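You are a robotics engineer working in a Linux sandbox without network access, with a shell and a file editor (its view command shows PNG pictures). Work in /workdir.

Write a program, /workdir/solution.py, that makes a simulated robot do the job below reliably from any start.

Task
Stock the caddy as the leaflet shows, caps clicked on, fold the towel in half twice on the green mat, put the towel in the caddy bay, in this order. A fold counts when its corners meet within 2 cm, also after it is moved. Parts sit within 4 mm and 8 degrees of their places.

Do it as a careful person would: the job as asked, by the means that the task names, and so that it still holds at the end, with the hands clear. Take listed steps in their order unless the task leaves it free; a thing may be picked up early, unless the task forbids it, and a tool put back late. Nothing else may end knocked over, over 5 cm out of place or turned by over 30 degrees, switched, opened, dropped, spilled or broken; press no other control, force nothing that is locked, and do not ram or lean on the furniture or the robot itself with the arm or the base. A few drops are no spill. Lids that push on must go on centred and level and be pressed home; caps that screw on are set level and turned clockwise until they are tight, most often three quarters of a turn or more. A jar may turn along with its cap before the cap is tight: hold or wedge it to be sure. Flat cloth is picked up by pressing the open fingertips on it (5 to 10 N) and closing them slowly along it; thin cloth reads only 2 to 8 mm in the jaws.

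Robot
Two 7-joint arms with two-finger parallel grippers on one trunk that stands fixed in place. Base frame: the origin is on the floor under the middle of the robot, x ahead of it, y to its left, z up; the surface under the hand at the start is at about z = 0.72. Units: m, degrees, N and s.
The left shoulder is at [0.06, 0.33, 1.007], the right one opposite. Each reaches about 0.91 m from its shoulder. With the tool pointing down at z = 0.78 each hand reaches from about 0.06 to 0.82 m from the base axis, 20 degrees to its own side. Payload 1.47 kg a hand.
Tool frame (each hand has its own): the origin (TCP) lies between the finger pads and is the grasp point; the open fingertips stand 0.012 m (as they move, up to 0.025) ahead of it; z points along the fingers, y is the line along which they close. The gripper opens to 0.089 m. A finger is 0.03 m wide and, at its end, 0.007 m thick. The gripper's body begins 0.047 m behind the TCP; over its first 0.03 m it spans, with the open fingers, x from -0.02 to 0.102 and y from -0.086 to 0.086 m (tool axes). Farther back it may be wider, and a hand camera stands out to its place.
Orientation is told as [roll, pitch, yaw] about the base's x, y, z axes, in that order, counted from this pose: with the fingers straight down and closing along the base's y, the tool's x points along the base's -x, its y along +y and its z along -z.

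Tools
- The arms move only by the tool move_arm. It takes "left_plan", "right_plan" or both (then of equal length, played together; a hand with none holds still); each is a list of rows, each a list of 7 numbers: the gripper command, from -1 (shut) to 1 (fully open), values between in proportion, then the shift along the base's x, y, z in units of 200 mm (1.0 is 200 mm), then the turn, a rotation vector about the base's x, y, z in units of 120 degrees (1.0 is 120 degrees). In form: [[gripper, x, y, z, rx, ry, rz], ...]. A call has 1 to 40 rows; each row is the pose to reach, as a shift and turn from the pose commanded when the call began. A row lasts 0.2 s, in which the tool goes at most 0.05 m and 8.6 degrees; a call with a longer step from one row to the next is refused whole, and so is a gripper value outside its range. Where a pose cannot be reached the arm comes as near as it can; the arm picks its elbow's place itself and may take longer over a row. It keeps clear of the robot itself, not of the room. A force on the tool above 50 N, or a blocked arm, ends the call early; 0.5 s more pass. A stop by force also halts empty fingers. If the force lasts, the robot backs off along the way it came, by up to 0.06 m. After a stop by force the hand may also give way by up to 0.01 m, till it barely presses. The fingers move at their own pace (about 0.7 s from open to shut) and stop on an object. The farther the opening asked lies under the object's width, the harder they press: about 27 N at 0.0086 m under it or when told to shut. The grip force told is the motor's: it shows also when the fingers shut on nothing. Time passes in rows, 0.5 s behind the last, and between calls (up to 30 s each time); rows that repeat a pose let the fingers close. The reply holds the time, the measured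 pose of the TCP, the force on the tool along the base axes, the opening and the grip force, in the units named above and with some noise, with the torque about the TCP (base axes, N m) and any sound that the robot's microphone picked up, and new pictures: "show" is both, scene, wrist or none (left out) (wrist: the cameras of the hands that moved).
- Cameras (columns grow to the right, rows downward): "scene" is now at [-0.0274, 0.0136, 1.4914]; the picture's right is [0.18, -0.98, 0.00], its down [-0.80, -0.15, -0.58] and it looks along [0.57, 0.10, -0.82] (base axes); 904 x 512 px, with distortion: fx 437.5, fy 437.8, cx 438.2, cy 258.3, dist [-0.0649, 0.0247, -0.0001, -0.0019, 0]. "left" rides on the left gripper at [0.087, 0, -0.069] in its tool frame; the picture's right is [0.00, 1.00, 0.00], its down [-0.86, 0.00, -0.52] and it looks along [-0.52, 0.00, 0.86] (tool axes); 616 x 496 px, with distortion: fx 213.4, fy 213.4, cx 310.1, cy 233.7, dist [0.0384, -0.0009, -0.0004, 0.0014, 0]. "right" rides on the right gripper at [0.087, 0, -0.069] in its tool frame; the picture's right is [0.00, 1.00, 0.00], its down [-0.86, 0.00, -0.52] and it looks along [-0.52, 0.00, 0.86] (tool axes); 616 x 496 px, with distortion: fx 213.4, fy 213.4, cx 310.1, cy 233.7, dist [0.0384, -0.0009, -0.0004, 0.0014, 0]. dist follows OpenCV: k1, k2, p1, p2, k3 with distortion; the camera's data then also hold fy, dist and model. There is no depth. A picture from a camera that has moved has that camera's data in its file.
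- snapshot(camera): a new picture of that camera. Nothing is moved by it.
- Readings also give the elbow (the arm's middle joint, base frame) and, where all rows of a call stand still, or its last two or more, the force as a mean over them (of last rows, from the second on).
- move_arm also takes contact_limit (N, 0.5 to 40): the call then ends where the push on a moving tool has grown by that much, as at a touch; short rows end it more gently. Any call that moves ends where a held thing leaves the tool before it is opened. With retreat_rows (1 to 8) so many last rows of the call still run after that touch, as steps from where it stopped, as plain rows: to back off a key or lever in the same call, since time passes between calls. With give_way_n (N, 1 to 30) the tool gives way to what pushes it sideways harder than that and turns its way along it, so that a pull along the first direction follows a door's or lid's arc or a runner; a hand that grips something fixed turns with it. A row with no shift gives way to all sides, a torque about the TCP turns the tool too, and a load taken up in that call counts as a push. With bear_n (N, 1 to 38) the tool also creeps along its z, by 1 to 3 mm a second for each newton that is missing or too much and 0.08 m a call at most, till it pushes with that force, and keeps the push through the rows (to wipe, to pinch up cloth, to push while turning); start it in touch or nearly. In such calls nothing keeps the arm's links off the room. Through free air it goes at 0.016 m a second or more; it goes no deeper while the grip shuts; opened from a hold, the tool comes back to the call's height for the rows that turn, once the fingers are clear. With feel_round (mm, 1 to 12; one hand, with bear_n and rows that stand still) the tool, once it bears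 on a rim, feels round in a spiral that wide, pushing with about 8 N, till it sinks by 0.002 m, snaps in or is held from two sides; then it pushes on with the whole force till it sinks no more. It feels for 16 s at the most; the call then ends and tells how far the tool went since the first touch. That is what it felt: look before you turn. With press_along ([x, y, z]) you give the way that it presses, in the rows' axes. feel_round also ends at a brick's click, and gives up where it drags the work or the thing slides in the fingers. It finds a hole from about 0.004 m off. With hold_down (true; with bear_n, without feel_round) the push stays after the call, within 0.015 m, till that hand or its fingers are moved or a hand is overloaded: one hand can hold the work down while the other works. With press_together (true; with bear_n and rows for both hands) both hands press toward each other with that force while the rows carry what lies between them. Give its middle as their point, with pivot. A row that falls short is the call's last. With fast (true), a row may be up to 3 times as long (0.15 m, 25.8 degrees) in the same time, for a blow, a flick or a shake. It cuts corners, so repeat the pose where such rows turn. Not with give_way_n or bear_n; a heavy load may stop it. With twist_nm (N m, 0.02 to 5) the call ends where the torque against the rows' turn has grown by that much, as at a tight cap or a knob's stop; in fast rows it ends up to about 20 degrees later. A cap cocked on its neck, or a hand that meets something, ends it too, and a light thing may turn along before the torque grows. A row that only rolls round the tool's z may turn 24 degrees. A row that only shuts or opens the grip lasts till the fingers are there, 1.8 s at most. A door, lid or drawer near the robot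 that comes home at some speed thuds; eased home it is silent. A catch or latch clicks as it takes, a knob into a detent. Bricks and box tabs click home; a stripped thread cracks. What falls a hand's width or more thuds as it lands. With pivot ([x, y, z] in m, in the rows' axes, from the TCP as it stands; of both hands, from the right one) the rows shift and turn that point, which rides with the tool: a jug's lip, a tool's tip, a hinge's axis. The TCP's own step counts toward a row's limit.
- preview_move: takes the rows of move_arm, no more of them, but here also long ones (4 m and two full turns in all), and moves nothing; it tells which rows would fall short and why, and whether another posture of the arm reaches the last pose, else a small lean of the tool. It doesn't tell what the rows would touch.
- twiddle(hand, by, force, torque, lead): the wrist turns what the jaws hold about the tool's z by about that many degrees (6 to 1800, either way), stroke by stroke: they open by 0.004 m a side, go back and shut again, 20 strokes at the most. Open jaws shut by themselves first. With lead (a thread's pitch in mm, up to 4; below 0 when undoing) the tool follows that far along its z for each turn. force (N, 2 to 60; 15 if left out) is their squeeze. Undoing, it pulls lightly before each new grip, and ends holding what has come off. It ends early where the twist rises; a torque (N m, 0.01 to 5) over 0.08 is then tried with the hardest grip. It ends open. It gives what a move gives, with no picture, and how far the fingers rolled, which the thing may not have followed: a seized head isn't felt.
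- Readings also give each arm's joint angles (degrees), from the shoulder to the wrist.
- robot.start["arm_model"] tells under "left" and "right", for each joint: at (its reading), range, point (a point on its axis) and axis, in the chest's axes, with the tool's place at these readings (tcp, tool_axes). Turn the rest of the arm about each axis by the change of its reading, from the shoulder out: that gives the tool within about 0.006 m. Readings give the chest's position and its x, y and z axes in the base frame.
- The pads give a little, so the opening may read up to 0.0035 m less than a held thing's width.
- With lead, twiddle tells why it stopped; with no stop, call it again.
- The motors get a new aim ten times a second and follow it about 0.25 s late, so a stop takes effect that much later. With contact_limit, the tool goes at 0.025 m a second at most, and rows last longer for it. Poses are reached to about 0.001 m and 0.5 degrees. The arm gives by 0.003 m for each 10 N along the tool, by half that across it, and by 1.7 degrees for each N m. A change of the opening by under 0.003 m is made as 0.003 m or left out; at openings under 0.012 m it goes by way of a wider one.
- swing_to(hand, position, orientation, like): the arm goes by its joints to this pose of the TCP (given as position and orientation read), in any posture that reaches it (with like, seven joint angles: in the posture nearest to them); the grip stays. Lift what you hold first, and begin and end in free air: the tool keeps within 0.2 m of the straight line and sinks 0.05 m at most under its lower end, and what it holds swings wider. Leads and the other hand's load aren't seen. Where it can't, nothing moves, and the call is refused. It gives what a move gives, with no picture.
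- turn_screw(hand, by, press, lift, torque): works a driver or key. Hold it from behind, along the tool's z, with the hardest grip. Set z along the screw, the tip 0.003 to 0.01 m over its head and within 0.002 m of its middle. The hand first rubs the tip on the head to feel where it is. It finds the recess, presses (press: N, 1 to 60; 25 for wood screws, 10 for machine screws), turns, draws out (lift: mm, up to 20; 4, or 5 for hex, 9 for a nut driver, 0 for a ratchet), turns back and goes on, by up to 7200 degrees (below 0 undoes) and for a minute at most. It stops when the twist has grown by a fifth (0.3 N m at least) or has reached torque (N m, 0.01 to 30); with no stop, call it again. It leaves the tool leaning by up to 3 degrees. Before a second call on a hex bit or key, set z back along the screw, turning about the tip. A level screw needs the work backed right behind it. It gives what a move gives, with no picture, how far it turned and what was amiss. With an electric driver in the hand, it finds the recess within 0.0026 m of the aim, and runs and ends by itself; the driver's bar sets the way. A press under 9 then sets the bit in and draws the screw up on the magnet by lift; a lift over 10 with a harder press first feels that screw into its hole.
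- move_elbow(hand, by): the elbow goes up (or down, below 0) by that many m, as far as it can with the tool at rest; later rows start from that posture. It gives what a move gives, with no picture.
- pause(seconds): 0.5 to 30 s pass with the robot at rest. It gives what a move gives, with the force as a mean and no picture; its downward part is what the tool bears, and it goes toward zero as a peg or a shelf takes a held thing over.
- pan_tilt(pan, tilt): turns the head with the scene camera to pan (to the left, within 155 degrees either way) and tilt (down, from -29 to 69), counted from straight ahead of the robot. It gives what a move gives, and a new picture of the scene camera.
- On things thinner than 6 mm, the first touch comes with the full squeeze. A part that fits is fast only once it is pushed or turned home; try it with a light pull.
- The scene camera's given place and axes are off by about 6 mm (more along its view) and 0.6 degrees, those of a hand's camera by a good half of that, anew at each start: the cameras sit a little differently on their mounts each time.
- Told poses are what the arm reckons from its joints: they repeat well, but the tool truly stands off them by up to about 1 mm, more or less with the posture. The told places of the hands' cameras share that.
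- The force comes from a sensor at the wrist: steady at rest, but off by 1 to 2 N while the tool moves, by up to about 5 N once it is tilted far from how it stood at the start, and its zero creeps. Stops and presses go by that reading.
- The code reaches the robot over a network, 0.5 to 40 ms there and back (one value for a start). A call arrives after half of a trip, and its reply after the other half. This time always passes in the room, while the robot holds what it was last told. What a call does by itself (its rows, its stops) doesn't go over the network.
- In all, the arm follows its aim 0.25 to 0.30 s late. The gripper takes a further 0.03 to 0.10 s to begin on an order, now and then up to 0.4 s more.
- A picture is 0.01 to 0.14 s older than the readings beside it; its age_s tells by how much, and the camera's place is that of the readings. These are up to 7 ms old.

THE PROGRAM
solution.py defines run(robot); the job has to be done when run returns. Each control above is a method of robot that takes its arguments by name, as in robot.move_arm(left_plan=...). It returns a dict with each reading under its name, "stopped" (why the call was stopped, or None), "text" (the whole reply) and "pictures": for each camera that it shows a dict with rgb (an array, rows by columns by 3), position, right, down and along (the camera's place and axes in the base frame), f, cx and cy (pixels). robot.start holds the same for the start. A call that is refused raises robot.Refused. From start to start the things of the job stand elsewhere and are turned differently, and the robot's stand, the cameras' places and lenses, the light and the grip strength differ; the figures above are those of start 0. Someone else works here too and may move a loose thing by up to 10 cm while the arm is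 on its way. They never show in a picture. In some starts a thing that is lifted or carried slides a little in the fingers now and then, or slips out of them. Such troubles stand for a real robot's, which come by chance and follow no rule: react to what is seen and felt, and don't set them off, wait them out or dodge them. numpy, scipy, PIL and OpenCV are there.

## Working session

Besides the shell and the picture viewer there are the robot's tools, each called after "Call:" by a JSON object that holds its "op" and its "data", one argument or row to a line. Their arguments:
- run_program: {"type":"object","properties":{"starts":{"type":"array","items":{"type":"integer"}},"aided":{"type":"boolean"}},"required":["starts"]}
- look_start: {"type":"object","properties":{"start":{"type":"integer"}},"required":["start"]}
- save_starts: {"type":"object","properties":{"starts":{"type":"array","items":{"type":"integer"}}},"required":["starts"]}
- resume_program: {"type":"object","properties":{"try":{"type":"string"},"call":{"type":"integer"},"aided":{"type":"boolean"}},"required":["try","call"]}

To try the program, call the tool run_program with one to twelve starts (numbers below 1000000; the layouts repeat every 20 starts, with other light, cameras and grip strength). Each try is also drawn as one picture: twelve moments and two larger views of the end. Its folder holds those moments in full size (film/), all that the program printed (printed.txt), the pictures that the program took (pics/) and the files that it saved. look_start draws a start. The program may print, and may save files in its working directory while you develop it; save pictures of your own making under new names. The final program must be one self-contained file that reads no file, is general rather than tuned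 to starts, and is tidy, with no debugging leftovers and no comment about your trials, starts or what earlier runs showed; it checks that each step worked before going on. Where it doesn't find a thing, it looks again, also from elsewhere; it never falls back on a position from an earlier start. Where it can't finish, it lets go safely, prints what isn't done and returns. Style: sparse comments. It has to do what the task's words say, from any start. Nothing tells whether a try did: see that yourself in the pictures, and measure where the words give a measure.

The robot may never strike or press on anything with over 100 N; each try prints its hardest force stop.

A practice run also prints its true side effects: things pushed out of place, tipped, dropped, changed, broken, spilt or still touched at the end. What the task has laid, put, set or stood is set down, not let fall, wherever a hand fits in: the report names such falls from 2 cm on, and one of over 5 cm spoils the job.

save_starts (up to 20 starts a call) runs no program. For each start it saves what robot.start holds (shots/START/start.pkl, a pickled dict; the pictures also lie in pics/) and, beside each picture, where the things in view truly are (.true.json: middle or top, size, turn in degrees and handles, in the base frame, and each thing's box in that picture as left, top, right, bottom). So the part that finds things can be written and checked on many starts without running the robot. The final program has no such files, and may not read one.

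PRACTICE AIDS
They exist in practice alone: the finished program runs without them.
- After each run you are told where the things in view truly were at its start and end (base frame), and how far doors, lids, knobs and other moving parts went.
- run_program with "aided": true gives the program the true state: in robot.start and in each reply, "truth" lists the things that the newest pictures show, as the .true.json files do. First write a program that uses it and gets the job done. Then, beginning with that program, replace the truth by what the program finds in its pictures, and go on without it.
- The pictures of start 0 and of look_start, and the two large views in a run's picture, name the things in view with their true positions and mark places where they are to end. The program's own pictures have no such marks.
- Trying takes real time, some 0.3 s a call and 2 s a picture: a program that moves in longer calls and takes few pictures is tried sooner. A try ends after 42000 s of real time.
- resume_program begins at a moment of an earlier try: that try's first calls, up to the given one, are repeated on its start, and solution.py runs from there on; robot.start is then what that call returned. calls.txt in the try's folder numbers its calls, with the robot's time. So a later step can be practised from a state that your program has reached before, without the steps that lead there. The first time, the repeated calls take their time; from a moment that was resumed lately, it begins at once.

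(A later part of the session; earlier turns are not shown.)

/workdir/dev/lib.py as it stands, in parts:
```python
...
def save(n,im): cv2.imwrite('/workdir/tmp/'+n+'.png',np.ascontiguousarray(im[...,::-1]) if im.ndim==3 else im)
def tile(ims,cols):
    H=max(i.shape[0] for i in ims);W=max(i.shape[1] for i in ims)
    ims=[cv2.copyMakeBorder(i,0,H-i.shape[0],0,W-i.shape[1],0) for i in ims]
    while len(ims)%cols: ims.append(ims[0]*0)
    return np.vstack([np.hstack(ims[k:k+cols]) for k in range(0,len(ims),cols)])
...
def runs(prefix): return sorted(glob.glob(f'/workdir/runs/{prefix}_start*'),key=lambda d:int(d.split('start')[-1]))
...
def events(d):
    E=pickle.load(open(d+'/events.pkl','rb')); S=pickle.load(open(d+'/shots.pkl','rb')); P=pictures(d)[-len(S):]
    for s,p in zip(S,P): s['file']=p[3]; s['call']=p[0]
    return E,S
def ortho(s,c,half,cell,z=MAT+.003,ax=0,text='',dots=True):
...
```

View /workdir/tmp/a.png

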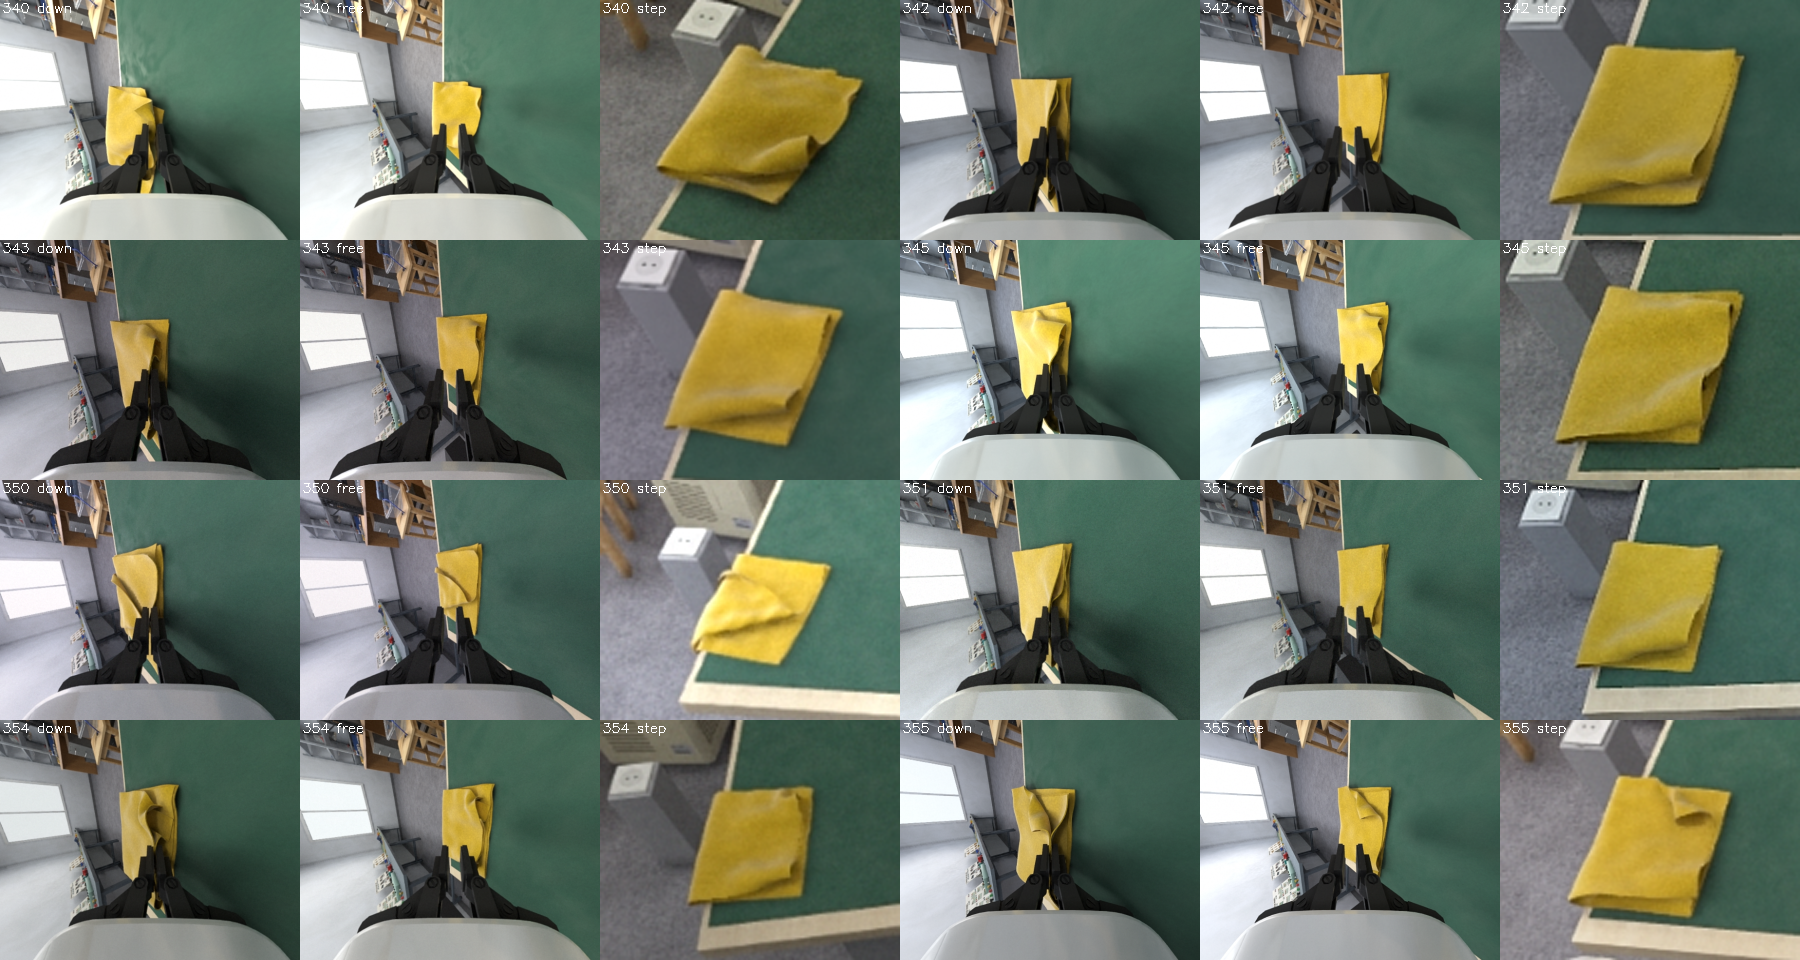

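View /workdir/tmp/a.png

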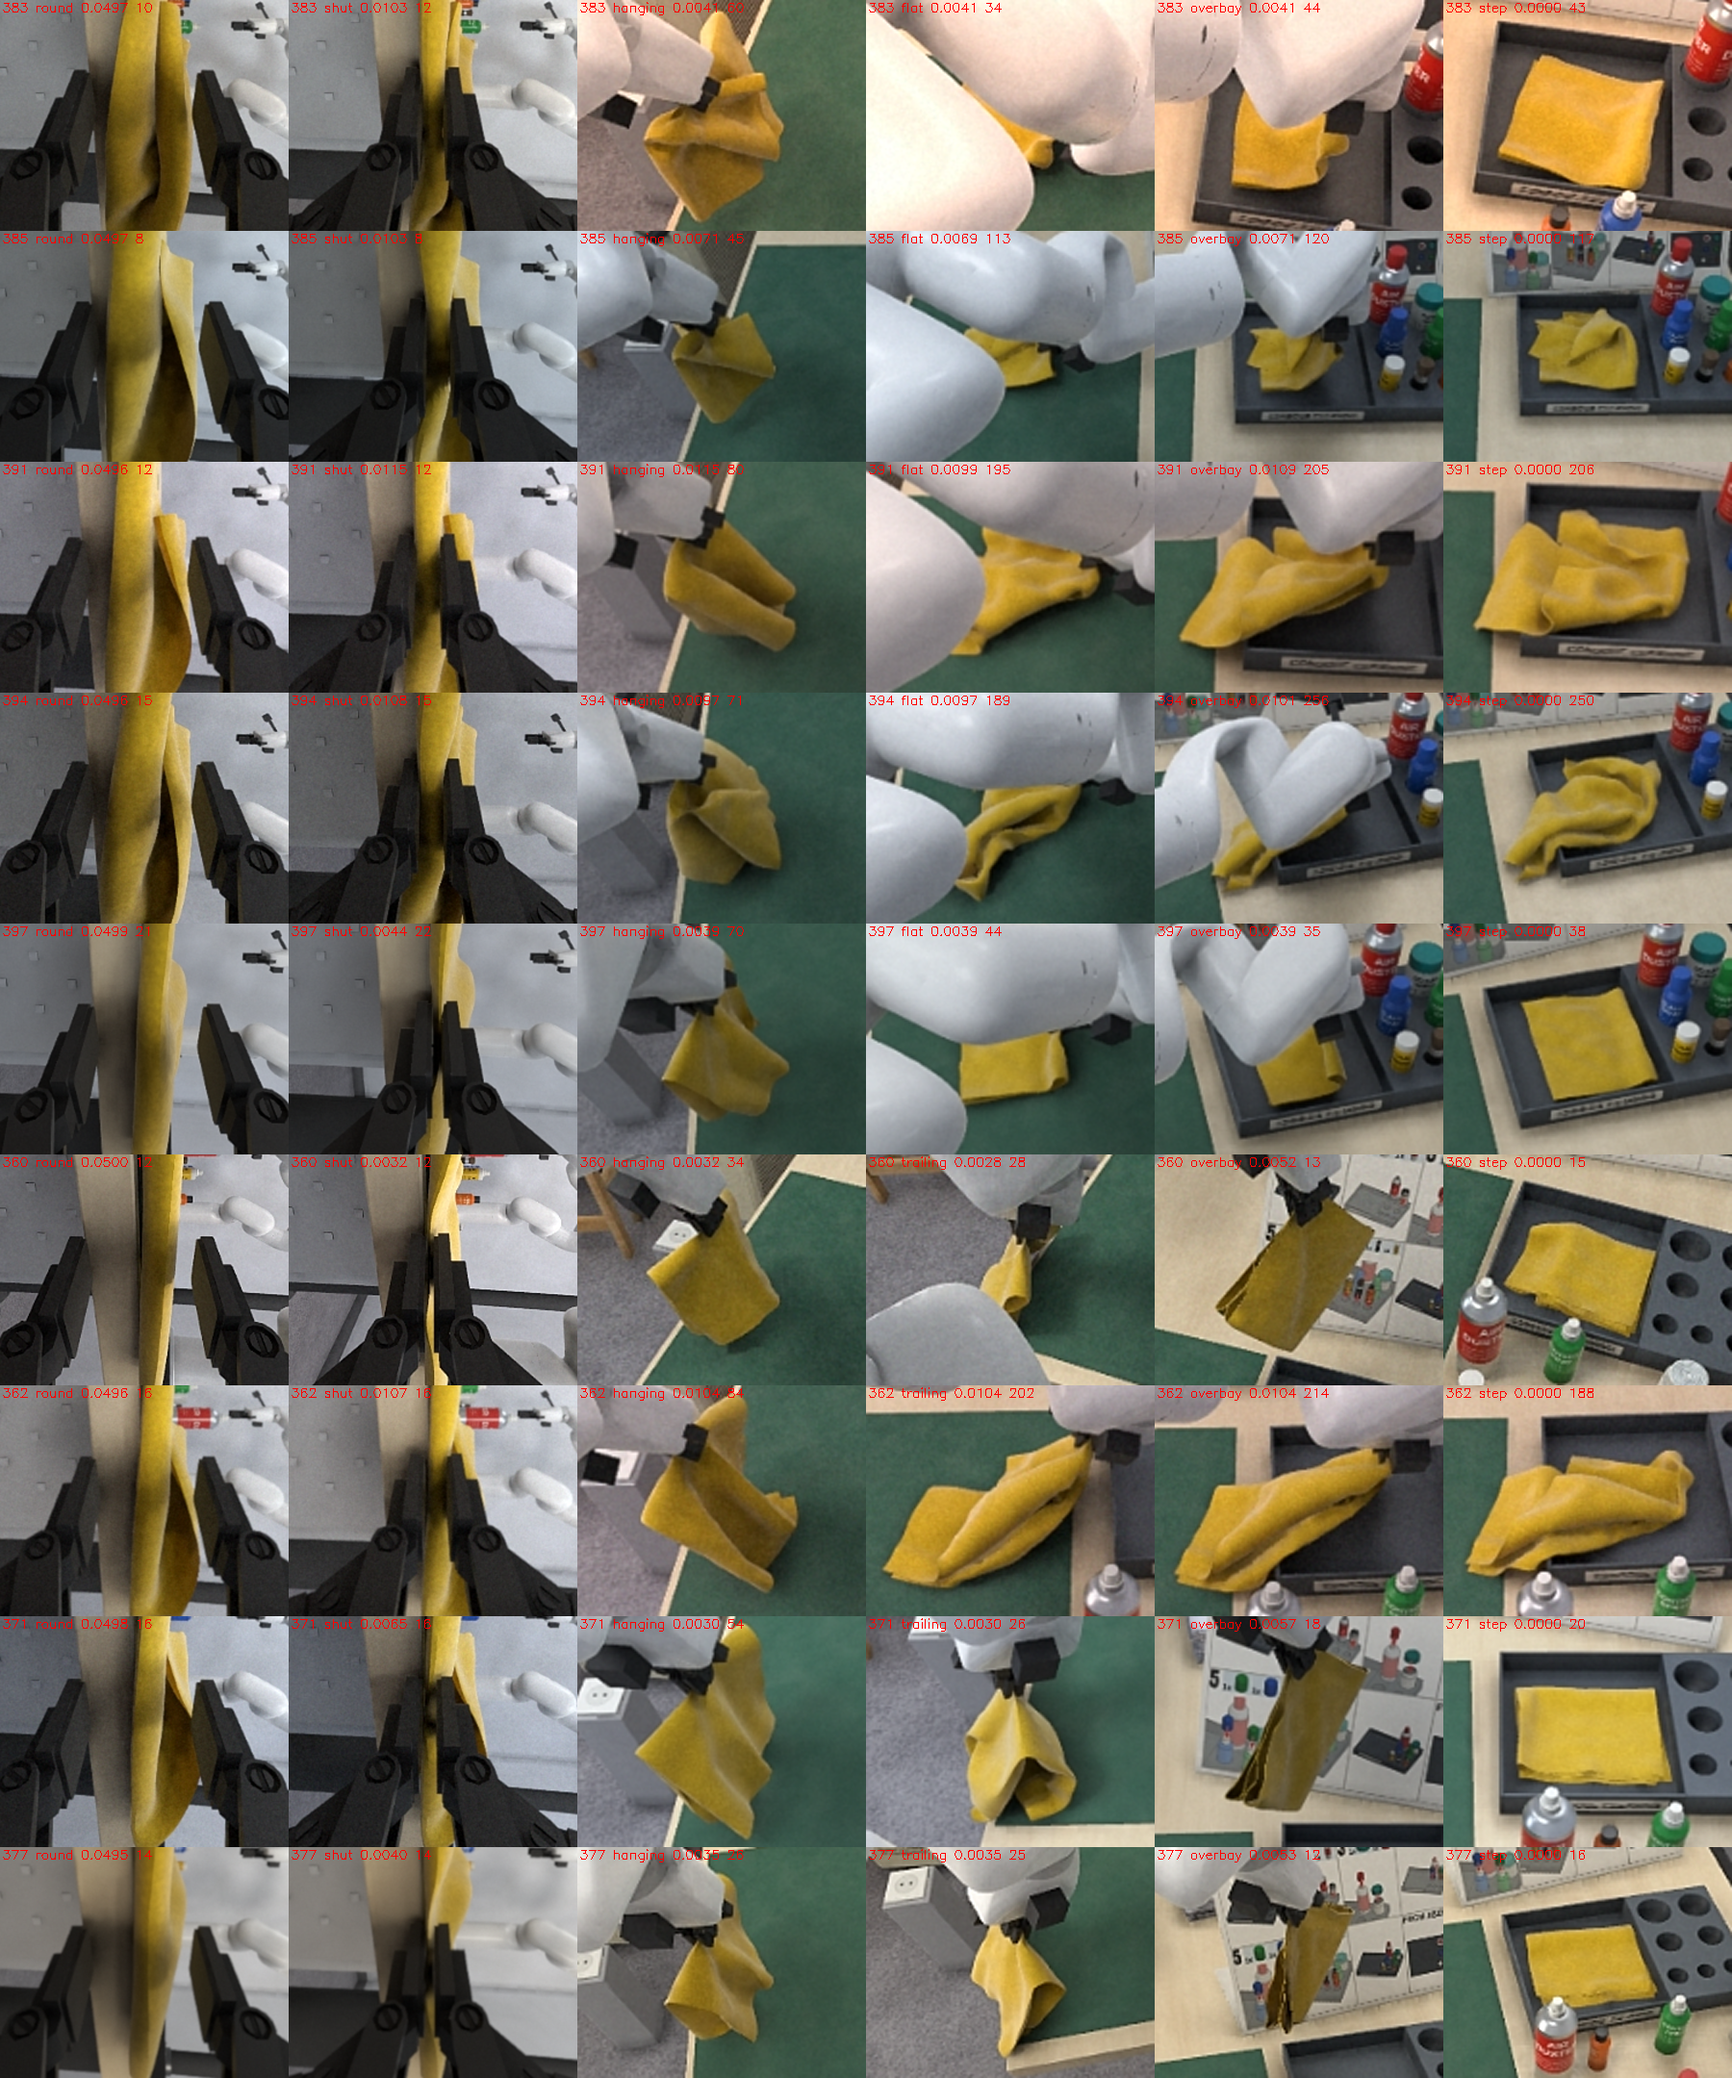

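```bash
cd /workdir; cat dev/e55.py; for s in 360 370 371 377 365; do echo "== $s"; awk '/M free/{p=1} p{print}' runs/055_start$s/log.txt | grep -v "press\|M round\|true\|STEP\|END" | cut -c1-175 | head -18; done
```

```text
UNTIL = 290
_opp = Towel.opposite_corners
def _opposite(self):
    if self.arms.reply['time_s'] > UNTIL: raise Failed('time')
    return _opp(self)
Towel.opposite_corners = _opposite
_adv2 = Towel.advance
def _advance2(self):
    if self.arms.reply['time_s'] > UNTIL + 400 or self.stage == 'spoilt': raise Failed('time')
    return _adv2(self)
Towel.advance = _advance2
def _lenient(self, good, flaw):
    if not good: log('   FLAW', flaw)
    return True
Towel.passes = _lenient
_twice = Towel.fold_twice
def _twice2(self, corners):
    self.inset = (0.035, 0.045)[int(self.arms.robot.start['pictures']['scene']['cx'] * 10) % 2]
    log('   INSET', self.inset)
    return _twice(self, corners)
Towel.fold_twice = _twice2

_carry = Towel.carry
def carry_c(self, quad):
    length, beside = self.lift_packet(quad, ASKEW)
    axis = self.mat.yaw + 120
    corner = self.mat.world([-0.07, self.brink + 0.027])
    end = corner - length * toward(axis) - beside * toward(axis - 90)
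    self.sweep(end, axis, ((length + 0.04, 0.17, 0), (length + 0.035, 0.145, 0)), 0.025)
    self.sweep(end, axis, ((length + 0.015, 0.122, 10), (length - 0.03, 0.098, 22)), 0.012)
    mark(self, 'trailing', 'scene')
    self.sweep(end, axis, ((0.045, 0.062, 38), (0.014, 0.03, 48), (0.002, 0.016, 52)), 0.012)
    mark(self, 'flipped', 'left')
    self.release(0.016)
    (corner,), (top,) = self.sight({'left': (corner, axis - 45, self.mat.yaw)})
    mark(self, 'turned', None, over=self.overhang(corner))
    log('   FLAW-no overhang', round(self.overhang(corner), 4), mm([self.overhang(q[:2]) for q in own()]))
    diagonal = axis - 50
    spot = self.clamp(corner, diagonal, 0.06, (0.0035, 0.0056), 3)
    mark(self, 'kclamp', None)
    self.sweep(spot, diagonal, ((0, 0.02, -72), (-0.005, 0.045, -55), (-0.03, 0.1, -25), (-0.08, 0.18, -5), (-0.12, 0.28, 0)), 0.022)
    lay = self.outward = (self.caddy.yaw + 90) % 180 - 90 + (40 if self.side > 0 else -130)
    bay, nose, pitch = self.caddy.world(BAY), lay - 90 * self.side, self.hands.bearing['left'][1]
    def stances(*path):
        return [(at(bay + s * toward(lay), CADDY_FLOOR + up), nose, pitch, -self.side * roll) for s, up, roll in path]
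    round_parts = [(at(self.caddy.world([0.23, v]), MAT + 0.28), nose) for v in (-0.2, 0)] * (self.side > 0)
    self.go({'left': round_parts + stances((-0.115, 0.28, 0))}, step=0.03)
    mark(self, 'overbay', 'scene')
    self.go({'left': stances((-0.12, 0.22, 0), (-0.11, 0.195, 0), (-0.05, 0.145, 5), (0, 0.095, 12), (0.047, 0.05, 20),
                             (0.071, 0.03, 20), (0.079, 0.02, 20))}, step=0.014)
    mark(self, 'laid', 'left')
    self.holding = set()
    self.arms.play({'left': [(*self.arms.aim['left'], 0.02)]})
    self.go({'left': stances((0.088, 0.034, 15), (0.096, 0.06, 15), (0.096, 0.1, 15))}, step=0.012)
    mark(self, 'released', 'left')
def _either(self, quad):
    k = (round(self.mat.xy[0] * 20), round(self.mat.xy[1] * 20))
    c = self.side > 0 or k in ((11, 7), (13, 3), (13, 6), (11, 4), (11, 2))
    log('   INSET carry', 'C' if c else 'D')
    return (carry_c if c else _carry)(self, quad)
Towel.carry = _either

def run(robot):
    towel_only(robot)
== 360
  M free 344.6 max 17 plies [[-5, 1], [2, -1], [-1, -10]] z [2, 1, 13, 13] K1-tip [19, -44, -88] 0.0136
   quad [[0.412, 0.572], [0.394, 0.434], [0.562, 0.417], [0.594, 0.56]] sides [0.139 0.169 0.147 0.182] skew 0.022 gaps [0.003 0.013 0.003 0.001] filled 1.030
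   SQUARE 353.5 plies [[-5, 0], [2, -1], [0, -10]] z [2, 1, 13, 13] max 17 seen top [0, -11] corner [-6, -11] lowest [-9, -2]
   SQUARE 361.8 plies [[-8, 0], [-4, 7], [-8, 1]] z [2, 1, 9, 11] max 12 seen top [-10, -1] corner [-10, -1] lowest [-9, -2]
   INSET carry C
  M shut 373.6 o 0.0032 from tip [[-137, -87, 0], [-133, -79, 8], [-134, -88, 10]] K1 in 139 goal err  {'grip': 28.1}
   FLAW a layer may lie askew
  M hanging 377.2 max 34 plies [[-6, 1], [-27, -9], [-29, -16]] z [30, 23, 19, 23] K1-tip [31, -46, -140] 0.0032
  M trailing 381.6 max 28 plies [[6, 10], [-19, 19], [-22, 10]] z [-32, -34, -40, -38] K1-tip [57, -65, -130] 0.0028
  M flipped 384.6 max 25 plies [[6, 1], [9, 9], [-1, 4]] z [1, 6, -10, -18] K1-tip [138, -78, -15] 0.0028
  M turned 390.2 max 22 plies [[5, 5], [2, 12], [-3, 3]] z [-1, 3, -12, -17] K1-tip [-1, -74, -51] 0.0295
   FLAW-no overhang 0.0334 [26, 23, 28, 31]
  M shut 410.9 o 0.0056 from tip [[32, 5, 4], [28, 8, 2], [28, -1, 0]] K1 in -28 goal err  {'grip': 5.5}
   FLAW a layer may lie askew
  M kclamp 410.9 max 13 plies [[2, 10], [-3, 13], [-2, 3]] z [5, 5, 3, 1] K1-tip [31, -5, 4] 0.0056
  M overbay 419.0 max 13 plies [[-1, 10], [1, 13], [2, 3]] z [313, 315, 312, 313] K1-tip [-1, -5, 30] 0.0052
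  M laid 425.2 max 13 plies [[-1, 10], [2, 13], [3, 3]] z [50, 53, 50, 53] K1-tip [-12, -6, 27] 0.0056
  M released 428.6 max 15 plies [[0, 9], [6, 13], [6, 4]] z [6, 4, 11, 14] K1-tip [-26, -6, -97] 0.0196
== 370
  M free 396.5 max 8 plies [[-1, 2], [-4, 6], [0, 5]] z [7, 8, 12, 13] K1-tip [10, -45, -83] 0.0137
   quad [[0.526, 0.525], [0.503, 0.39], [0.675, 0.365], [0.699, 0.5]] sides [0.137 0.174 0.137 0.175] skew 0.006 gaps [0.    0.005 0.004 0.001] filled 1.081
   SQUARE 404.7 plies [[-1, 2], [-4, 5], [0, 5]] z [7, 8, 12, 13] max 8 seen top [-1, 5] corner [-7, -1] lowest [-7, -3]
   INSET carry C
  M shut 415.0 o 0.0041 from tip [[-133, -86, 7], [-135, -81, 11], [-131, -82, 12]] K1 in 143 goal err  {'grip': 27.4}
  M hanging 418.6 max 48 plies [[-8, 11], [-35, 4], [-46, 12]] z [29, 17, 21, 22] K1-tip [20, -59, -141] 0.0037
  M trailing 422.9 max 40 plies [[6, 11], [-15, 19], [-23, 13]] z [-33, -40, -34, -13] K1-tip [52, -52, -131] 0.0037
  M flipped 425.9 max 26 plies [[12, 2], [9, 13], [3, 26]] z [-6, -4, -17, -5] K1-tip [131, -71, -22] 0.0037
  M turned 431.4 max 27 plies [[9, 9], [0, 17], [-11, 25]] z [-7, -5, -18, -5] K1-tip [-10, -72, -57] 0.0296
   FLAW-no overhang 0.028 [17, 6, 17, 26]
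  M shut 456.1 o 0.0048 from tip [[27, 4, 4], [16, 9, 1], [2, 14, -1]] K1 in -22 goal err  {'grip': 6.9}
  M kclamp 456.1 max 32 plies [[2, 11], [-9, 16], [-23, 21]] z [5, 5, 2, 0] K1-tip [25, -7, 4] 0.0048
  M overbay 465.2 max 30 plies [[-1, 12], [2, 15], [3, 19]] z [306, 307, 298, 283] K1-tip [-2, -5, 23] 0.0044
  M laid 471.4 max 30 plies [[-1, 13], [3, 17], [8, 23]] z [44, 47, 40, 27] K1-tip [-8, -9, 21] 0.0048
  M released 474.8 max 37 plies [[0, 13], [12, 19], [29, 22]] z [7, 4, 14, 14] K1-tip [-21, -7, -96] 0.02
   quad [[0.841, 0.032], [0.691, 0.05], [0.68, -0.13], [0.825, -0.13]] sides [0.151 0.18  0.144 0.163] skew 0.003 gaps [0.018 0.009 0.008 0.001] filled 1.029
   BAY 483.6 plies [[-8, -10], [-21, -6], [-36, 2]] z [7, 4, 14, 14] max 37 seen top [-42, -2] corner [0, -10] lowest 
   FLAW the corners may not meet
== 371
  M free 341.8 max 16 plies [[-2, 14], [7, 4], [4, 4]] z [1, 8, 8, 11] K1-tip [7, -44, -89] 0.0137
   quad [[0.403, 0.422], [0.396, 0.281], [0.552, 0.268], [0.582, 0.405]] sides [0.141 0.157 0.141 0.18 ] skew 0.009 gaps [0.004 0.013 0.003 0.001] filled 1.034
   SQUARE 349.6 plies [[-2, 14], [7, 4], [3, 4]] z [1, 8, 8, 11] max 16 seen top [3, 3] corner [-3, -3] lowest [-5, -1]
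   INSET carry C
  M shut 359.8 o 0.0065 from tip [[-140, -69, 6], [-132, -79, 6], [-133, -78, 9]] K1 in 145 goal err  {'grip': 22.4}
   FLAW a layer may lie askew
  M hanging 363.4 max 54 plies [[-24, 5], [-44, -7], [-53, -11]] z [32, 26, 22, 26] K1-tip [44, -56, -138] 0.003
  M trailing 367.8 max 26 plies [[2, 17], [-7, 12], [-20, 2]] z [-31, -23, -28, -24] K1-tip [65, -60, -129] 0.003
  M flipped 371.1 max 30 plies [[10, 12], [10, 2], [3, -4]] z [23, 13, -4, -7] K1-tip [134, -71, 7] 0.003
  M turned 376.7 max 29 plies [[3, 15], [7, 7], [4, -2]] z [22, 12, -4, -7] K1-tip [-8, -78, -28] 0.03
   FLAW-no overhang 0.0303 [19, 23, 26, 22]
  M shut 395.6 o 0.0057 from tip [[21, 12, 2], [24, 7, 1], [25, -4, 1]] K1 in -26 goal err  {'grip': 4.1}
   FLAW a layer may lie askew
  M kclamp 395.6 max 18 plies [[-7, 17], [-4, 11], [-4, 1]] z [6, 3, 2, 2] K1-tip [28, -5, 5] 0.0057
  M overbay 403.9 max 18 plies [[1, 16], [2, 10], [3, 0]] z [309, 301, 306, 309] K1-tip [-3, -3, 26] 0.0057
  M laid 410.2 max 19 plies [[3, 16], [3, 11], [3, 0]] z [48, 40, 45, 49] K1-tip [-10, -4, 25] 0.0057
  M released 413.5 max 20 plies [[10, 17], [11, 14], [9, 4]] z [4, 5, 7, 10] K1-tip [-24, -6, -99] 0.0198
   quad [[0.728, -0.063], [0.584, -0.053], [0.573, -0.227], [0.714, -0.226]] sides [0.144 0.174 0.14  0.165] skew 0.009 gaps [0.005 0.007 0.007 0.001] filled 1.050
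== 377
  M free 309.9 max 14 plies [[-8, 3], [-1, 2], [-1, 1]] z [5, 1, 10, 13] K1-tip [16, -43, -85] 0.0135
   quad [[0.403, 0.328], [0.382, 0.192], [0.56, 0.168], [0.581, 0.317]] sides [0.138 0.18  0.151 0.178] skew 0.010 gaps [0.005 0.007 0.005 0.001] filled 1.053
   SQUARE 318.4 plies [[-8, 3], [-1, 2], [-1, 1]] z [5, 1, 10, 13] max 14 seen top [1, 3] corner [-10, 1] lowest [-6, -1]
   INSET carry C
  M shut 328.4 o 0.004 from tip [[-133, -85, 0], [-126, -85, 10], [-125, -86, 11]] K1 in 133 goal err  {'grip': 28.3}
  M hanging 332.1 max 26 plies [[-7, -10], [-17, -6], [-24, -10]] z [41, 33, 33, 42] K1-tip [29, -66, -129] 0.0035
  M trailing 337.2 max 25 plies [[-8, 4], [-19, 6], [-21, -4]] z [-19, -34, -33, -16] K1-tip [55, -65, -117] 0.0035
  M flipped 340.2 max 15 plies [[8, -2], [5, 3], [-3, -2]] z [4, -3, -7, -11] K1-tip [123, -81, -12] 0.0035
  M turned 346.6 max 15 plies [[7, 2], [2, 5], [-3, -3]] z [3, -4, -8, -11] K1-tip [-5, -80, -47] 0.0295
   FLAW-no overhang 0.0291 [22, 19, 24, 29]
  M shut 365.8 o 0.0053 from tip [[30, 3, 5], [26, 3, 2], [24, -6, 1]] K1 in -24 goal err  {'grip': 4.4}
  M kclamp 365.8 max 12 plies [[3, 11], [-2, 11], [-4, 2]] z [6, 6, 3, 2] K1-tip [28, -8, 5] 0.0053
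  M overbay 374.5 max 12 plies [[1, 12], [3, 11], [3, 3]] z [312, 313, 308, 311] K1-tip [-2, -2, 29] 0.0053
  M laid 381.6 max 13 plies [[0, 11], [5, 12], [4, 2]] z [49, 50, 45, 49] K1-tip [-10, -2, 26] 0.0055
  M released 384.9 max 16 plies [[0, 9], [10, 11], [12, 3]] z [7, 4, 12, 13] K1-tip [-27, -6, -96] 0.0195
   quad [[0.734, -0.161], [0.578, -0.159], [0.569, -0.339], [0.711, -0.34]] sides [0.156 0.18  0.142 0.18 ] skew 0.018 gaps [0.01  0.015 0.006 0.001] filled 1.025
   BAY 394.0 plies [[-6, -7], [-15, -2], [-11, 5]] z [7, 4, 12, 13] max 16 seen top [-12, 7] corner [1, -7] lowest 
== 365
  M free 476.8 max 15 plies [[-5, 3], [4, 10], [-1, 5]] z [1, 6, 6, 15] K1-tip [18, -45, -89] 0.0135
   quad [[0.45, 0.484], [0.443, 0.336], [0.594, 0.316], [0.623, 0.458]] sides [0.148 0.153 0.145 0.176] skew 0.004 gaps [0.009 0.007 0.005 0.001] filled 1.037
   SQUARE 486.0 plies [[-5, 3], [4, 11], [-1, 5]] z [1, 6, 6, 15] max 15 seen top [-1, 5] corner [-6, 1] lowest [-6, 2]
   INSET carry D
  M shut 496.9 o 0.0033 from tip [[-143, -77, 5], [-133, -70, 5], [-135, -77, 13]] K1 in 140 goal err  {'grip': 27.4}
   FLAW a layer may lie askew
  M hanging 500.5 max 57 plies [[-27, 1], [-28, 7], [-57, 1]] z [29, 20, 26, 30] K1-tip [17, -70, -141] 0.0033
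  M trailing 506.6 max 16 plies [[5, 5], [0, 14], [-11, 3]] z [6, 1, 2, 1] K1-tip [82, -82, -97] 0.0026
  M overbay 509.4 max 15 plies [[4, 3], [2, 12], [-8, 2]] z [13, 6, 4, 4] K1-tip [62, -90, -90] 0.0026
  M laid 511.8 max 16 plies [[6, 3], [2, 11], [-8, 1]] z [18, 9, 6, 4] K1-tip [89, -88, -4] 0.0026
  M released 515.2 max 16 plies [[5, 2], [1, 11], [-8, 1]] z [17, 8, 5, 4] K1-tip [84, -105, -91] 0.0139
   quad [[0.78, -0.076], [0.605, -0.048], [0.613, -0.199], [0.764, -0.211]] sides [0.177 0.151 0.152 0.136] skew 0.020 gaps [0.001 0.024 0.009 0.004] filled 1.035
   BAY 526.7 plies [[-5, -2], [-1, -11], [8, -1]] z [17, 8, 5, 4] max 16 seen top [4, 6] corner [-2, 6] lowest 
```

```bash
cd /workdir; cat src/10_motion.py src/50_cloth.py; sed -n 1,67p src/00_head.py
```

```text
# ---------------------------------------------------------------- cameras and arms

class View:
    """A picture with its camera; fix is the mounting error (shift, rotation vector), gap the hand's opening."""

    def __init__(self, picture, fix=np.zeros(6), gap=None):
        self.picture, self.fix, self.gap = picture, fix, gap
        self.rgb = picture['rgb']
        axes = np.array([picture['right'], picture['down'], picture['along']], float)
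        self.pos = np.array(picture['position'], float) + fix[:3] @ axes
        self.axes = Rot.from_rotvec(fix[3:]).as_matrix() @ axes
        self.f = np.array([picture['f'], picture.get('fy', picture['f'])], float)
        self.centre = np.array([picture['cx'], picture['cy']], float)
        self.dist = np.array(picture.get('dist', np.zeros(5)), float)

    def with_fix(self, fix):
        return View(self.picture, fix, self.gap)

    def project(self, points):
        q = (np.asarray(points, float) - self.pos) @ self.axes.T
        depth = np.maximum(q[..., 2], 1e-6)
        x, y = np.clip(q[..., 0] / depth, -2.2, 2.2), np.clip(q[..., 1] / depth, -2.2, 2.2)
        k1, k2, p1, p2, k3 = self.dist
        r2 = x * x + y * y
        gain = 1 + r2 * (k1 + r2 * (k2 + r2 * k3))
        return np.stack([x * gain + 2 * p1 * x * y + p2 * (r2 + 2 * x * x),
                         y * gain + 2 * p2 * x * y + p1 * (r2 + 2 * y * y)], -1) * self.f + self.centre

    def rays(self, pixels):
        pixels = np.asarray(pixels, float)
        lens = np.array([[self.f[0], 0, self.centre[0]], [0, self.f[1], self.centre[1]], [0, 0, 1]])
        flat = cv2.undistortPointsIter(pixels.reshape(-1, 1, 2), lens, self.dist, None, None, (3, 20, 1e-9))
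        rays = np.c_[flat.reshape(-1, 2), np.ones(len(flat))] @ self.axes
        return (rays / np.linalg.norm(rays, axis=1)[:, None]).reshape(pixels.shape[:-1] + (3,))

    def on_level(self, pixels, z):
        rays = self.rays(pixels)
        return self.pos + rays * ((z - self.pos[2]) / rays[..., 2])[..., None]

    def sample(self, image, points, outside=0):
        uv = self.project(points).astype(np.float32)
        grid = uv.reshape(-1, uv.shape[-2], 2)
        values = cv2.remap(image, grid, None, cv2.INTER_LINEAR, borderValue=(outside,) * 4)
        return values.reshape(uv.shape[:-1] + image.shape[2:])


class Chain:
    """Kinematics of one arm."""

    def __init__(self, model, chest):
        self.at = np.radians(model['at'])
        self.low, self.high = np.radians(model['range']).T
        self.points = np.array(model['point']) + chest
        self.axes = np.array([unit(a) for a in model['axis']])
        self.skews = np.array([np.cross(np.eye(3), a) for a in self.axes])
        self.tcp = np.array(model['tcp']) + chest
        self.tool = Rot.from_matrix(np.array(model['tool_axes']).T).as_matrix()
        self.shoulder = self.points[0]
        self.side = np.sign(self.shoulder[1])

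    def forward(self, joints):
        rot, shift, points, axes = np.eye(3), np.zeros(3), [], []
        for axis, skew, point, angle in zip(self.axes, self.skews, self.points, joints - self.at):
            points.append(rot @ point + shift)
            axes.append(rot @ axis)
            step = np.eye(3) + math.sin(angle) * skew + (1 - math.cos(angle)) * skew @ skew
            shift = shift + rot @ (point - step @ point)
            rot = rot @ step
        return rot @ self.tcp + shift, rot @ self.tool, np.array(points), np.array(axes)

    def wrist(self, pos, rot):
        return pos + rot.apply([0, 0, 0.245])

    def twist(self, pos, rot):
        """Rough angle of the last joint with the elbow up."""
        return wrap(180 + self.side * (split(rot)[1] - heading(self.wrist(pos, rot) - self.shoulder)))

    def posture(self, pos, rot, elbow=0.0, bent=30.0):
        """Joint angles for a pose with joint 3 held at elbow degrees, or None."""
        first = -self.side * heading(self.wrist(pos, rot) - self.shoulder)
        joints = np.radians([first - 0.8 * elbow, 30, elbow, 85, 0, 60, self.twist(pos, rot)])
        aim, free = rot.as_matrix() @ TOOL_AT_REST, [0, 1, 3, 4, 5, 6]
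        for _ in range(30):
            tcp, tool, points, axes = self.forward(joints)
            error = np.r_[pos - tcp, 0.3 * cv2.Rodrigues(aim @ tool.T)[0].ravel()]
            if np.linalg.norm(error) < 3e-4:
                joints = np.degrees(joints)
                joints[6] = wrap(joints[6])
                inside = np.all((joints > np.degrees(self.low) + 6) & (joints < np.degrees(self.high) - 6))
                return joints if inside and joints[3] > bent else None
            jacobian = np.c_[np.cross(axes, tcp - points), 0.3 * axes].T[:, free]
            step = jacobian.T @ np.linalg.solve(jacobian @ jacobian.T + 1e-4 * np.eye(6), error)
            joints[free] += step * min(1, 0.5 / np.abs(step).max())
        return None


class Arms:
    """Absolute moves on top of the robot's relative rows."""

    def __init__(self, robot):
        self.robot = robot
        self.reply = robot.start
        chest = np.array(self.reply['chest position'])
        self.chain = {h: Chain(robot.start['arm_model'][h], chest) for h in HANDS}
        self.gap = {h: FULL for h in HANDS}
        self.aim = {h: self.pose(h) for h in HANDS}
        self.fix = {name: np.zeros(6) for name in (*HANDS, 'scene')}
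        self.short = False
        self.snaps = 0

    def pose(self, hand):
        return (np.array(self.reply[hand + '_position'], float),
                Rot.from_euler('xyz', self.reply[hand + '_orientation'], degrees=True))

    def force(self, hand):
        return np.array(self.reply[hand + '_force'], float)

    def opening(self, hand):
        return self.reply[hand + '_opening']

    def look(self, camera):
        picture = self.robot.snapshot(camera=camera)['pictures'][camera]
        return View(picture, self.fix[camera], self.opening(camera) if camera in HANDS else None)

    def line(self, hand, pos=None, rot=None, gap=None, step=0.045, count=None, start=None):
        """Rows (position, rotation, gap) along a straight line, turning the way the wrist can."""
        pos0, rot0 = start[:2] if start else self.aim[hand]
        pos = pos0 if pos is None else np.array(pos, float)
        rot = rot0 if rot is None else rot
        gap = (start[2] if start else self.gap[hand]) if gap is None else gap
        (tilt0, yaw0), (tilt, yaw) = split(rot0), split(rot)
        chain = self.chain[hand]
        wanted = chain.side * (chain.twist(pos, rot) - chain.twist(pos0, rot0))
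        turn = wrap(yaw - yaw0)
        if abs(turn) > 5:
            turn = wanted + wrap(turn - wanted)
        angle = math.hypot(turn, math.degrees(np.linalg.norm(tilt - tilt0)))
        count = max(count or 1, math.ceil(np.linalg.norm(pos - pos0) / step), math.ceil(angle / 7.5))
        return [(pos0 + (pos - pos0) * t, Rot.from_rotvec(tilt0 + (tilt - tilt0) * t) * attitude(yaw0 + turn * t), gap)
                for t in np.arange(1, count + 1) / count]

    def play(self, ways, **options):
        """Run the rows of one or both hands; True if all of them ran."""
        count = max(len(way) for way in ways.values())
        ways = {h: list(way) + [way[-1]] * (count - len(way)) for h, way in ways.items()}
        first = 0
        while first < count:
            plans = {h: [[min(1.0, 2 * gap / FULL - 1), *((pos - self.aim[h][0]) / 0.2),
                          *(np.degrees((rot * self.aim[h][1].inv()).as_rotvec()) / 120)]
                         for pos, rot, gap in way[first:first + 40]] for h, way in ways.items()}
            size = min(next((i for i, row in enumerate(plan) if np.linalg.norm(row[4:]) > 1.4), len(plan))
                       for plan in plans.values())
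            self.reply = self.robot.move_arm(
                **{h + '_plan': np.array(plan[:size]).tolist() for h, plan in plans.items()}, **options)
            first += size
            self.short = 'out of reach' in self.reply['text']
            self.snaps += 'snap' in self.reply['text'] or 'click' in self.reply['text']
            astray = self.short or bool(self.reply['stopped'])
            for h, way in ways.items():
                pos, rot, self.gap[h] = way[first - 1]
                drifted = np.linalg.norm(self.force(h)) < 2 and np.linalg.norm(self.pose(h)[0] - pos) > 0.002
                self.aim[h] = self.pose(h) if astray or drifted or 'bear_n' in options else (pos, rot)
            if astray:
                return False
        return True

    def move(self, hand, pos=None, rot=None, gap=None, step=0.045, count=None, **options):
        return self.play({hand: self.line(hand, pos, rot, gap, step, count)}, **options)

    def swing(self, hand, pos, rot):
        """Go by the joints to a pose in free air, in a known posture."""
        postures = (self.chain[hand].posture(pos, rot, elbow) for elbow in (0, -20, 20))
        joints = next((joints for joints in postures if joints is not None), None)
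        if joints is None:
            return False
        try:
            self.reply = self.robot.swing_to(hand=hand, position=[float(v) for v in pos], like=joints.tolist(),
                                             orientation=rot.as_euler('xyz', degrees=True).tolist())
        except self.robot.Refused:
            return False
        arrived = np.linalg.norm(self.pose(hand)[0] - pos) < 0.004 and not self.reply['stopped']
        self.aim[hand] = (np.array(pos, float), rot) if arrived else self.pose(hand)
        return arrived



# ---------------------------------------------------------------- fingertip moves

TIP = 0.025
FINGER = 0.015


def gentle(poses):
    return all(np.linalg.norm(b[0] - a[0]) < 0.048 and (b[1] * a[1].inv()).magnitude() < math.radians(8.2)
               for a, b in zip(poses, poses[1:]))


class Hands:
    """Moves of the fingertips. A stance is (tip, nose, pitch, roll): the compass direction of the hand's camera
    side, how far the fingers point that way, and how far to the left of it. The hands lean further where their
    reach needs it."""

    def __init__(self, arms):
        self.arms = arms
        self.bearing, self.parked = {}, set()

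    def tip(self, hand):
        pos, rot = self.arms.aim[hand]
        return pos - rot.apply(UP) * TIP

    def pose(self, hand, tip, nose, pitch, roll=0):
        rot = lean(roll, nose + 90) * attitude(nose + 180, pitch)
        return self.eased(hand, tip + rot.apply(UP) * TIP, rot)

    def eased(self, hand, pos, rot):
        tip = pos - rot.apply(UP) * TIP
        home, axis = self.arms.chain[hand].shoulder - tip, rot.apply(UP)
        far = np.linalg.norm(home)
        least, most = np.arccos(np.clip((far ** 2 + 0.27 ** 2 - np.array([0.3, 0.695]) ** 2) / (2 * far * 0.27), -1, 0.97))
        angle = math.acos(axis @ home / far)
        rot = Rot.from_rotvec(unit(np.cross(home, axis)) * (np.clip(angle, least, most) - angle)) * rot
        return tip + rot.apply(UP) * TIP, rot

    def enter(self, hand, tip, nose, pitch=0):
        arrived = self.arms.swing(hand, *self.pose(hand, np.array(tip, float), nose, pitch))
        if arrived:
            self.bearing[hand] = (nose, pitch, 0)
            self.parked.discard(hand)
        return arrived

    def park(self, hand):
        if hand not in self.parked and self.enter(hand, [0.3, SIDES[hand] * 0.55, 1.03], 0):
            self.parked.add(hand)
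        return hand in self.parked

    def go(self, ways, step=0.04, gap=None, **options):
        """Follow ways {hand: [stance, ...]} of equal length together; a stance may be cut short."""
        arms = self.arms
        rows = {h: [(*arms.aim[h], None)] for h in ways}
        last = {h: (self.tip(h), *self.bearing[h]) for h in ways}
        for goals in zip(*ways.values()):
            goals = {h: (np.array(goal[0], float), *goal[1:], *last[h][len(goal):]) for h, goal in zip(ways, goals)}
            least = max(math.ceil(np.linalg.norm(goals[h][0] - last[h][0]) / step - 1e-6) for h in ways) or 1
            for count in range(least, least + 60):
                legs = {h: [self.pose(h, *(a + (b - a) * t for a, b in zip(last[h], goals[h])))
                            for t in np.arange(1, count + 1) / count] for h in ways}
                if all(gentle(legs[h]) and gentle([self.pose(h, *last[h]), legs[h][0]]) for h in ways):
                    break
            for h in ways:
                if not gentle([rows[h][-1], legs[h][0]]):
                    legs[h] = arms.line(h, *legs[h][0], start=rows[h][-1]) + legs[h][1:]
                rows[h] += [(*leg[:2], arms.gap[h] if gap is None else gap) for leg in legs[h]]
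            last = goals
        self.bearing.update({h: last[h][1:] for h in ways})
        return arms.play({h: rows[h][1:] for h in ways}, **options)
"""Stock the cleaning caddy, fold the towel twice on the mat and lay it in the caddy's bay."""
import functools
import itertools
import math

import cv2
import numpy as np
from scipy import ndimage, optimize, spatial, stats
from scipy.spatial.transform import Rotation as Rot

TABLE = 0.72
MAT = TABLE + 0.002
HANDS = ('left', 'right')
SIDES = {'left': 1, 'right': -1}
FULL = 0.089
TOOL_AT_REST = np.diag([-1.0, 1.0, -1.0])
UP = np.array([0.0, 0.0, 1.0])


class Failed(Exception):
    """The job can't be finished."""


class Missed(Exception):
    """A step went wrong, but can be tried again after a fresh look."""


def unit(v):
    return np.asarray(v, float) / max(np.linalg.norm(v), 1e-12)


def at(xy, z):
    return np.array([xy[0], xy[1], z], float)


def heading(v):
    return math.degrees(math.atan2(v[1], v[0]))


def toward(angle):
    return np.array([math.cos(math.radians(angle)), math.sin(math.radians(angle))])


def wrap(angle):
    return (angle + 180) % 360 - 180


def turn2(angle):
    c, s = toward(angle)
    return np.array([[c, -s], [s, c]])


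def attitude(yaw, pitch=0.0):
    return Rot.from_euler('xyz', [0, pitch, yaw], degrees=True)


def lean(tilt, direction):
    """Rotation that swings the fingers by tilt degrees toward a compass direction."""
    return Rot.from_rotvec(at(toward(direction - 90), 0) * math.radians(tilt))


def split(rot):
    """A hand's rotation as a lean (rotation vector) and a yaw."""
    axis = rot.apply(UP)
    tilt = unit(np.cross(UP, axis)) * math.acos(np.clip(axis[2], -1, 1))
    return tilt, math.degrees((Rot.from_rotvec(-tilt) * rot).as_rotvec()[2])
```

```bash
cd /workdir/dev; cat > t82.py <<'E'
exec(open('/workdir/dev/lib.py').read())
ims=[]
for d in runs(sys.argv[1]):
    E,S=events(d); n=0
    st=[(i,e) for i,e in enumerate(E) if e['tag']=='step']
    for k,(i,e) in enumerate(st):
        if k==0 or e['stage']!='loose' or (d[-3:]=='383' and k>1): continue
        ok=i+1<len(E) and any(x['tag']=='fold1' for x in E[i:st[k+1][0] if k+1<len(st) else None])
        q=e['flat']; sd=np.linalg.norm(q-np.roll(q,-1,0),axis=1)
        ims.append(ortho(S[e['shot']],q.mean(0),.25,.002,text=f"{d[-3:]} {e['t']:.0f} {'OK' if ok else 'rej'} "+' '.join(f'{1000*s:.0f}' for s in sd)))
save('a',tile(ims,7)); print(len(ims))
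E
python3 t82.py 056; grep -h "tail\|RAKE\|seams\|span\|^STEP" ../runs/056_start380/log.txt | cut -c1-150
```

```text
30
STEP 342.2 loose
  tail 0.392 36 true corner 1 at 10 z 0.728
  tail 0.401 44 true corner 3 at 9 z 0.732
   span 0.452 [0.0026, 0.0096]
  seams {'left': 11, 'right': 28} right ['true corner 2 at 5 z 0.724', 'true corner 0 at 5 z 0.723']
   span 0.24 [0.0026, 0.0026]
STEP 489.7 loose
  tail 0.411 47 true corner 2 at 6 z 0.723
  tail 0.416 40 true corner 0 at 11 z 0.733
   span 0.432 [0.0023, 0.0026]
  seams {'left': 42, 'right': 37} right ['true corner 1 at 5 z 0.723', 'true corner 3 at 16 z 0.732']
   span 0.223 [0.0023, 0.0017]
STEP 633.9 loose
  tail 0.407 58 true corner 0 at 8 z 0.729
  tail 0.391 62 true corner 2 at 36 z 0.738
   span 0.428 [0.0033, 0.0033]
  seams {'left': 91, 'right': 97} right ['true corner 3 at 4 z 0.723', 'true corner 1 at 22 z 0.747']
   span 0.205 [0.0033, 0.002]
STEP 787.3 loose
  tail 0.404 17 true corner 2 at 12 z 0.73
  tail 0.4 39 true corner 0 at 8 z 0.728
   span 0.421 [0.0026, 0.0033]
  seams {'left': 145, 'right': 80} left ['true corner 1 at 14 z 0.723', 'true corner 3 at 18 z 0.738']
   span 0.189 [0.0023, 0.0033]
STEP 935.0 loose
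```

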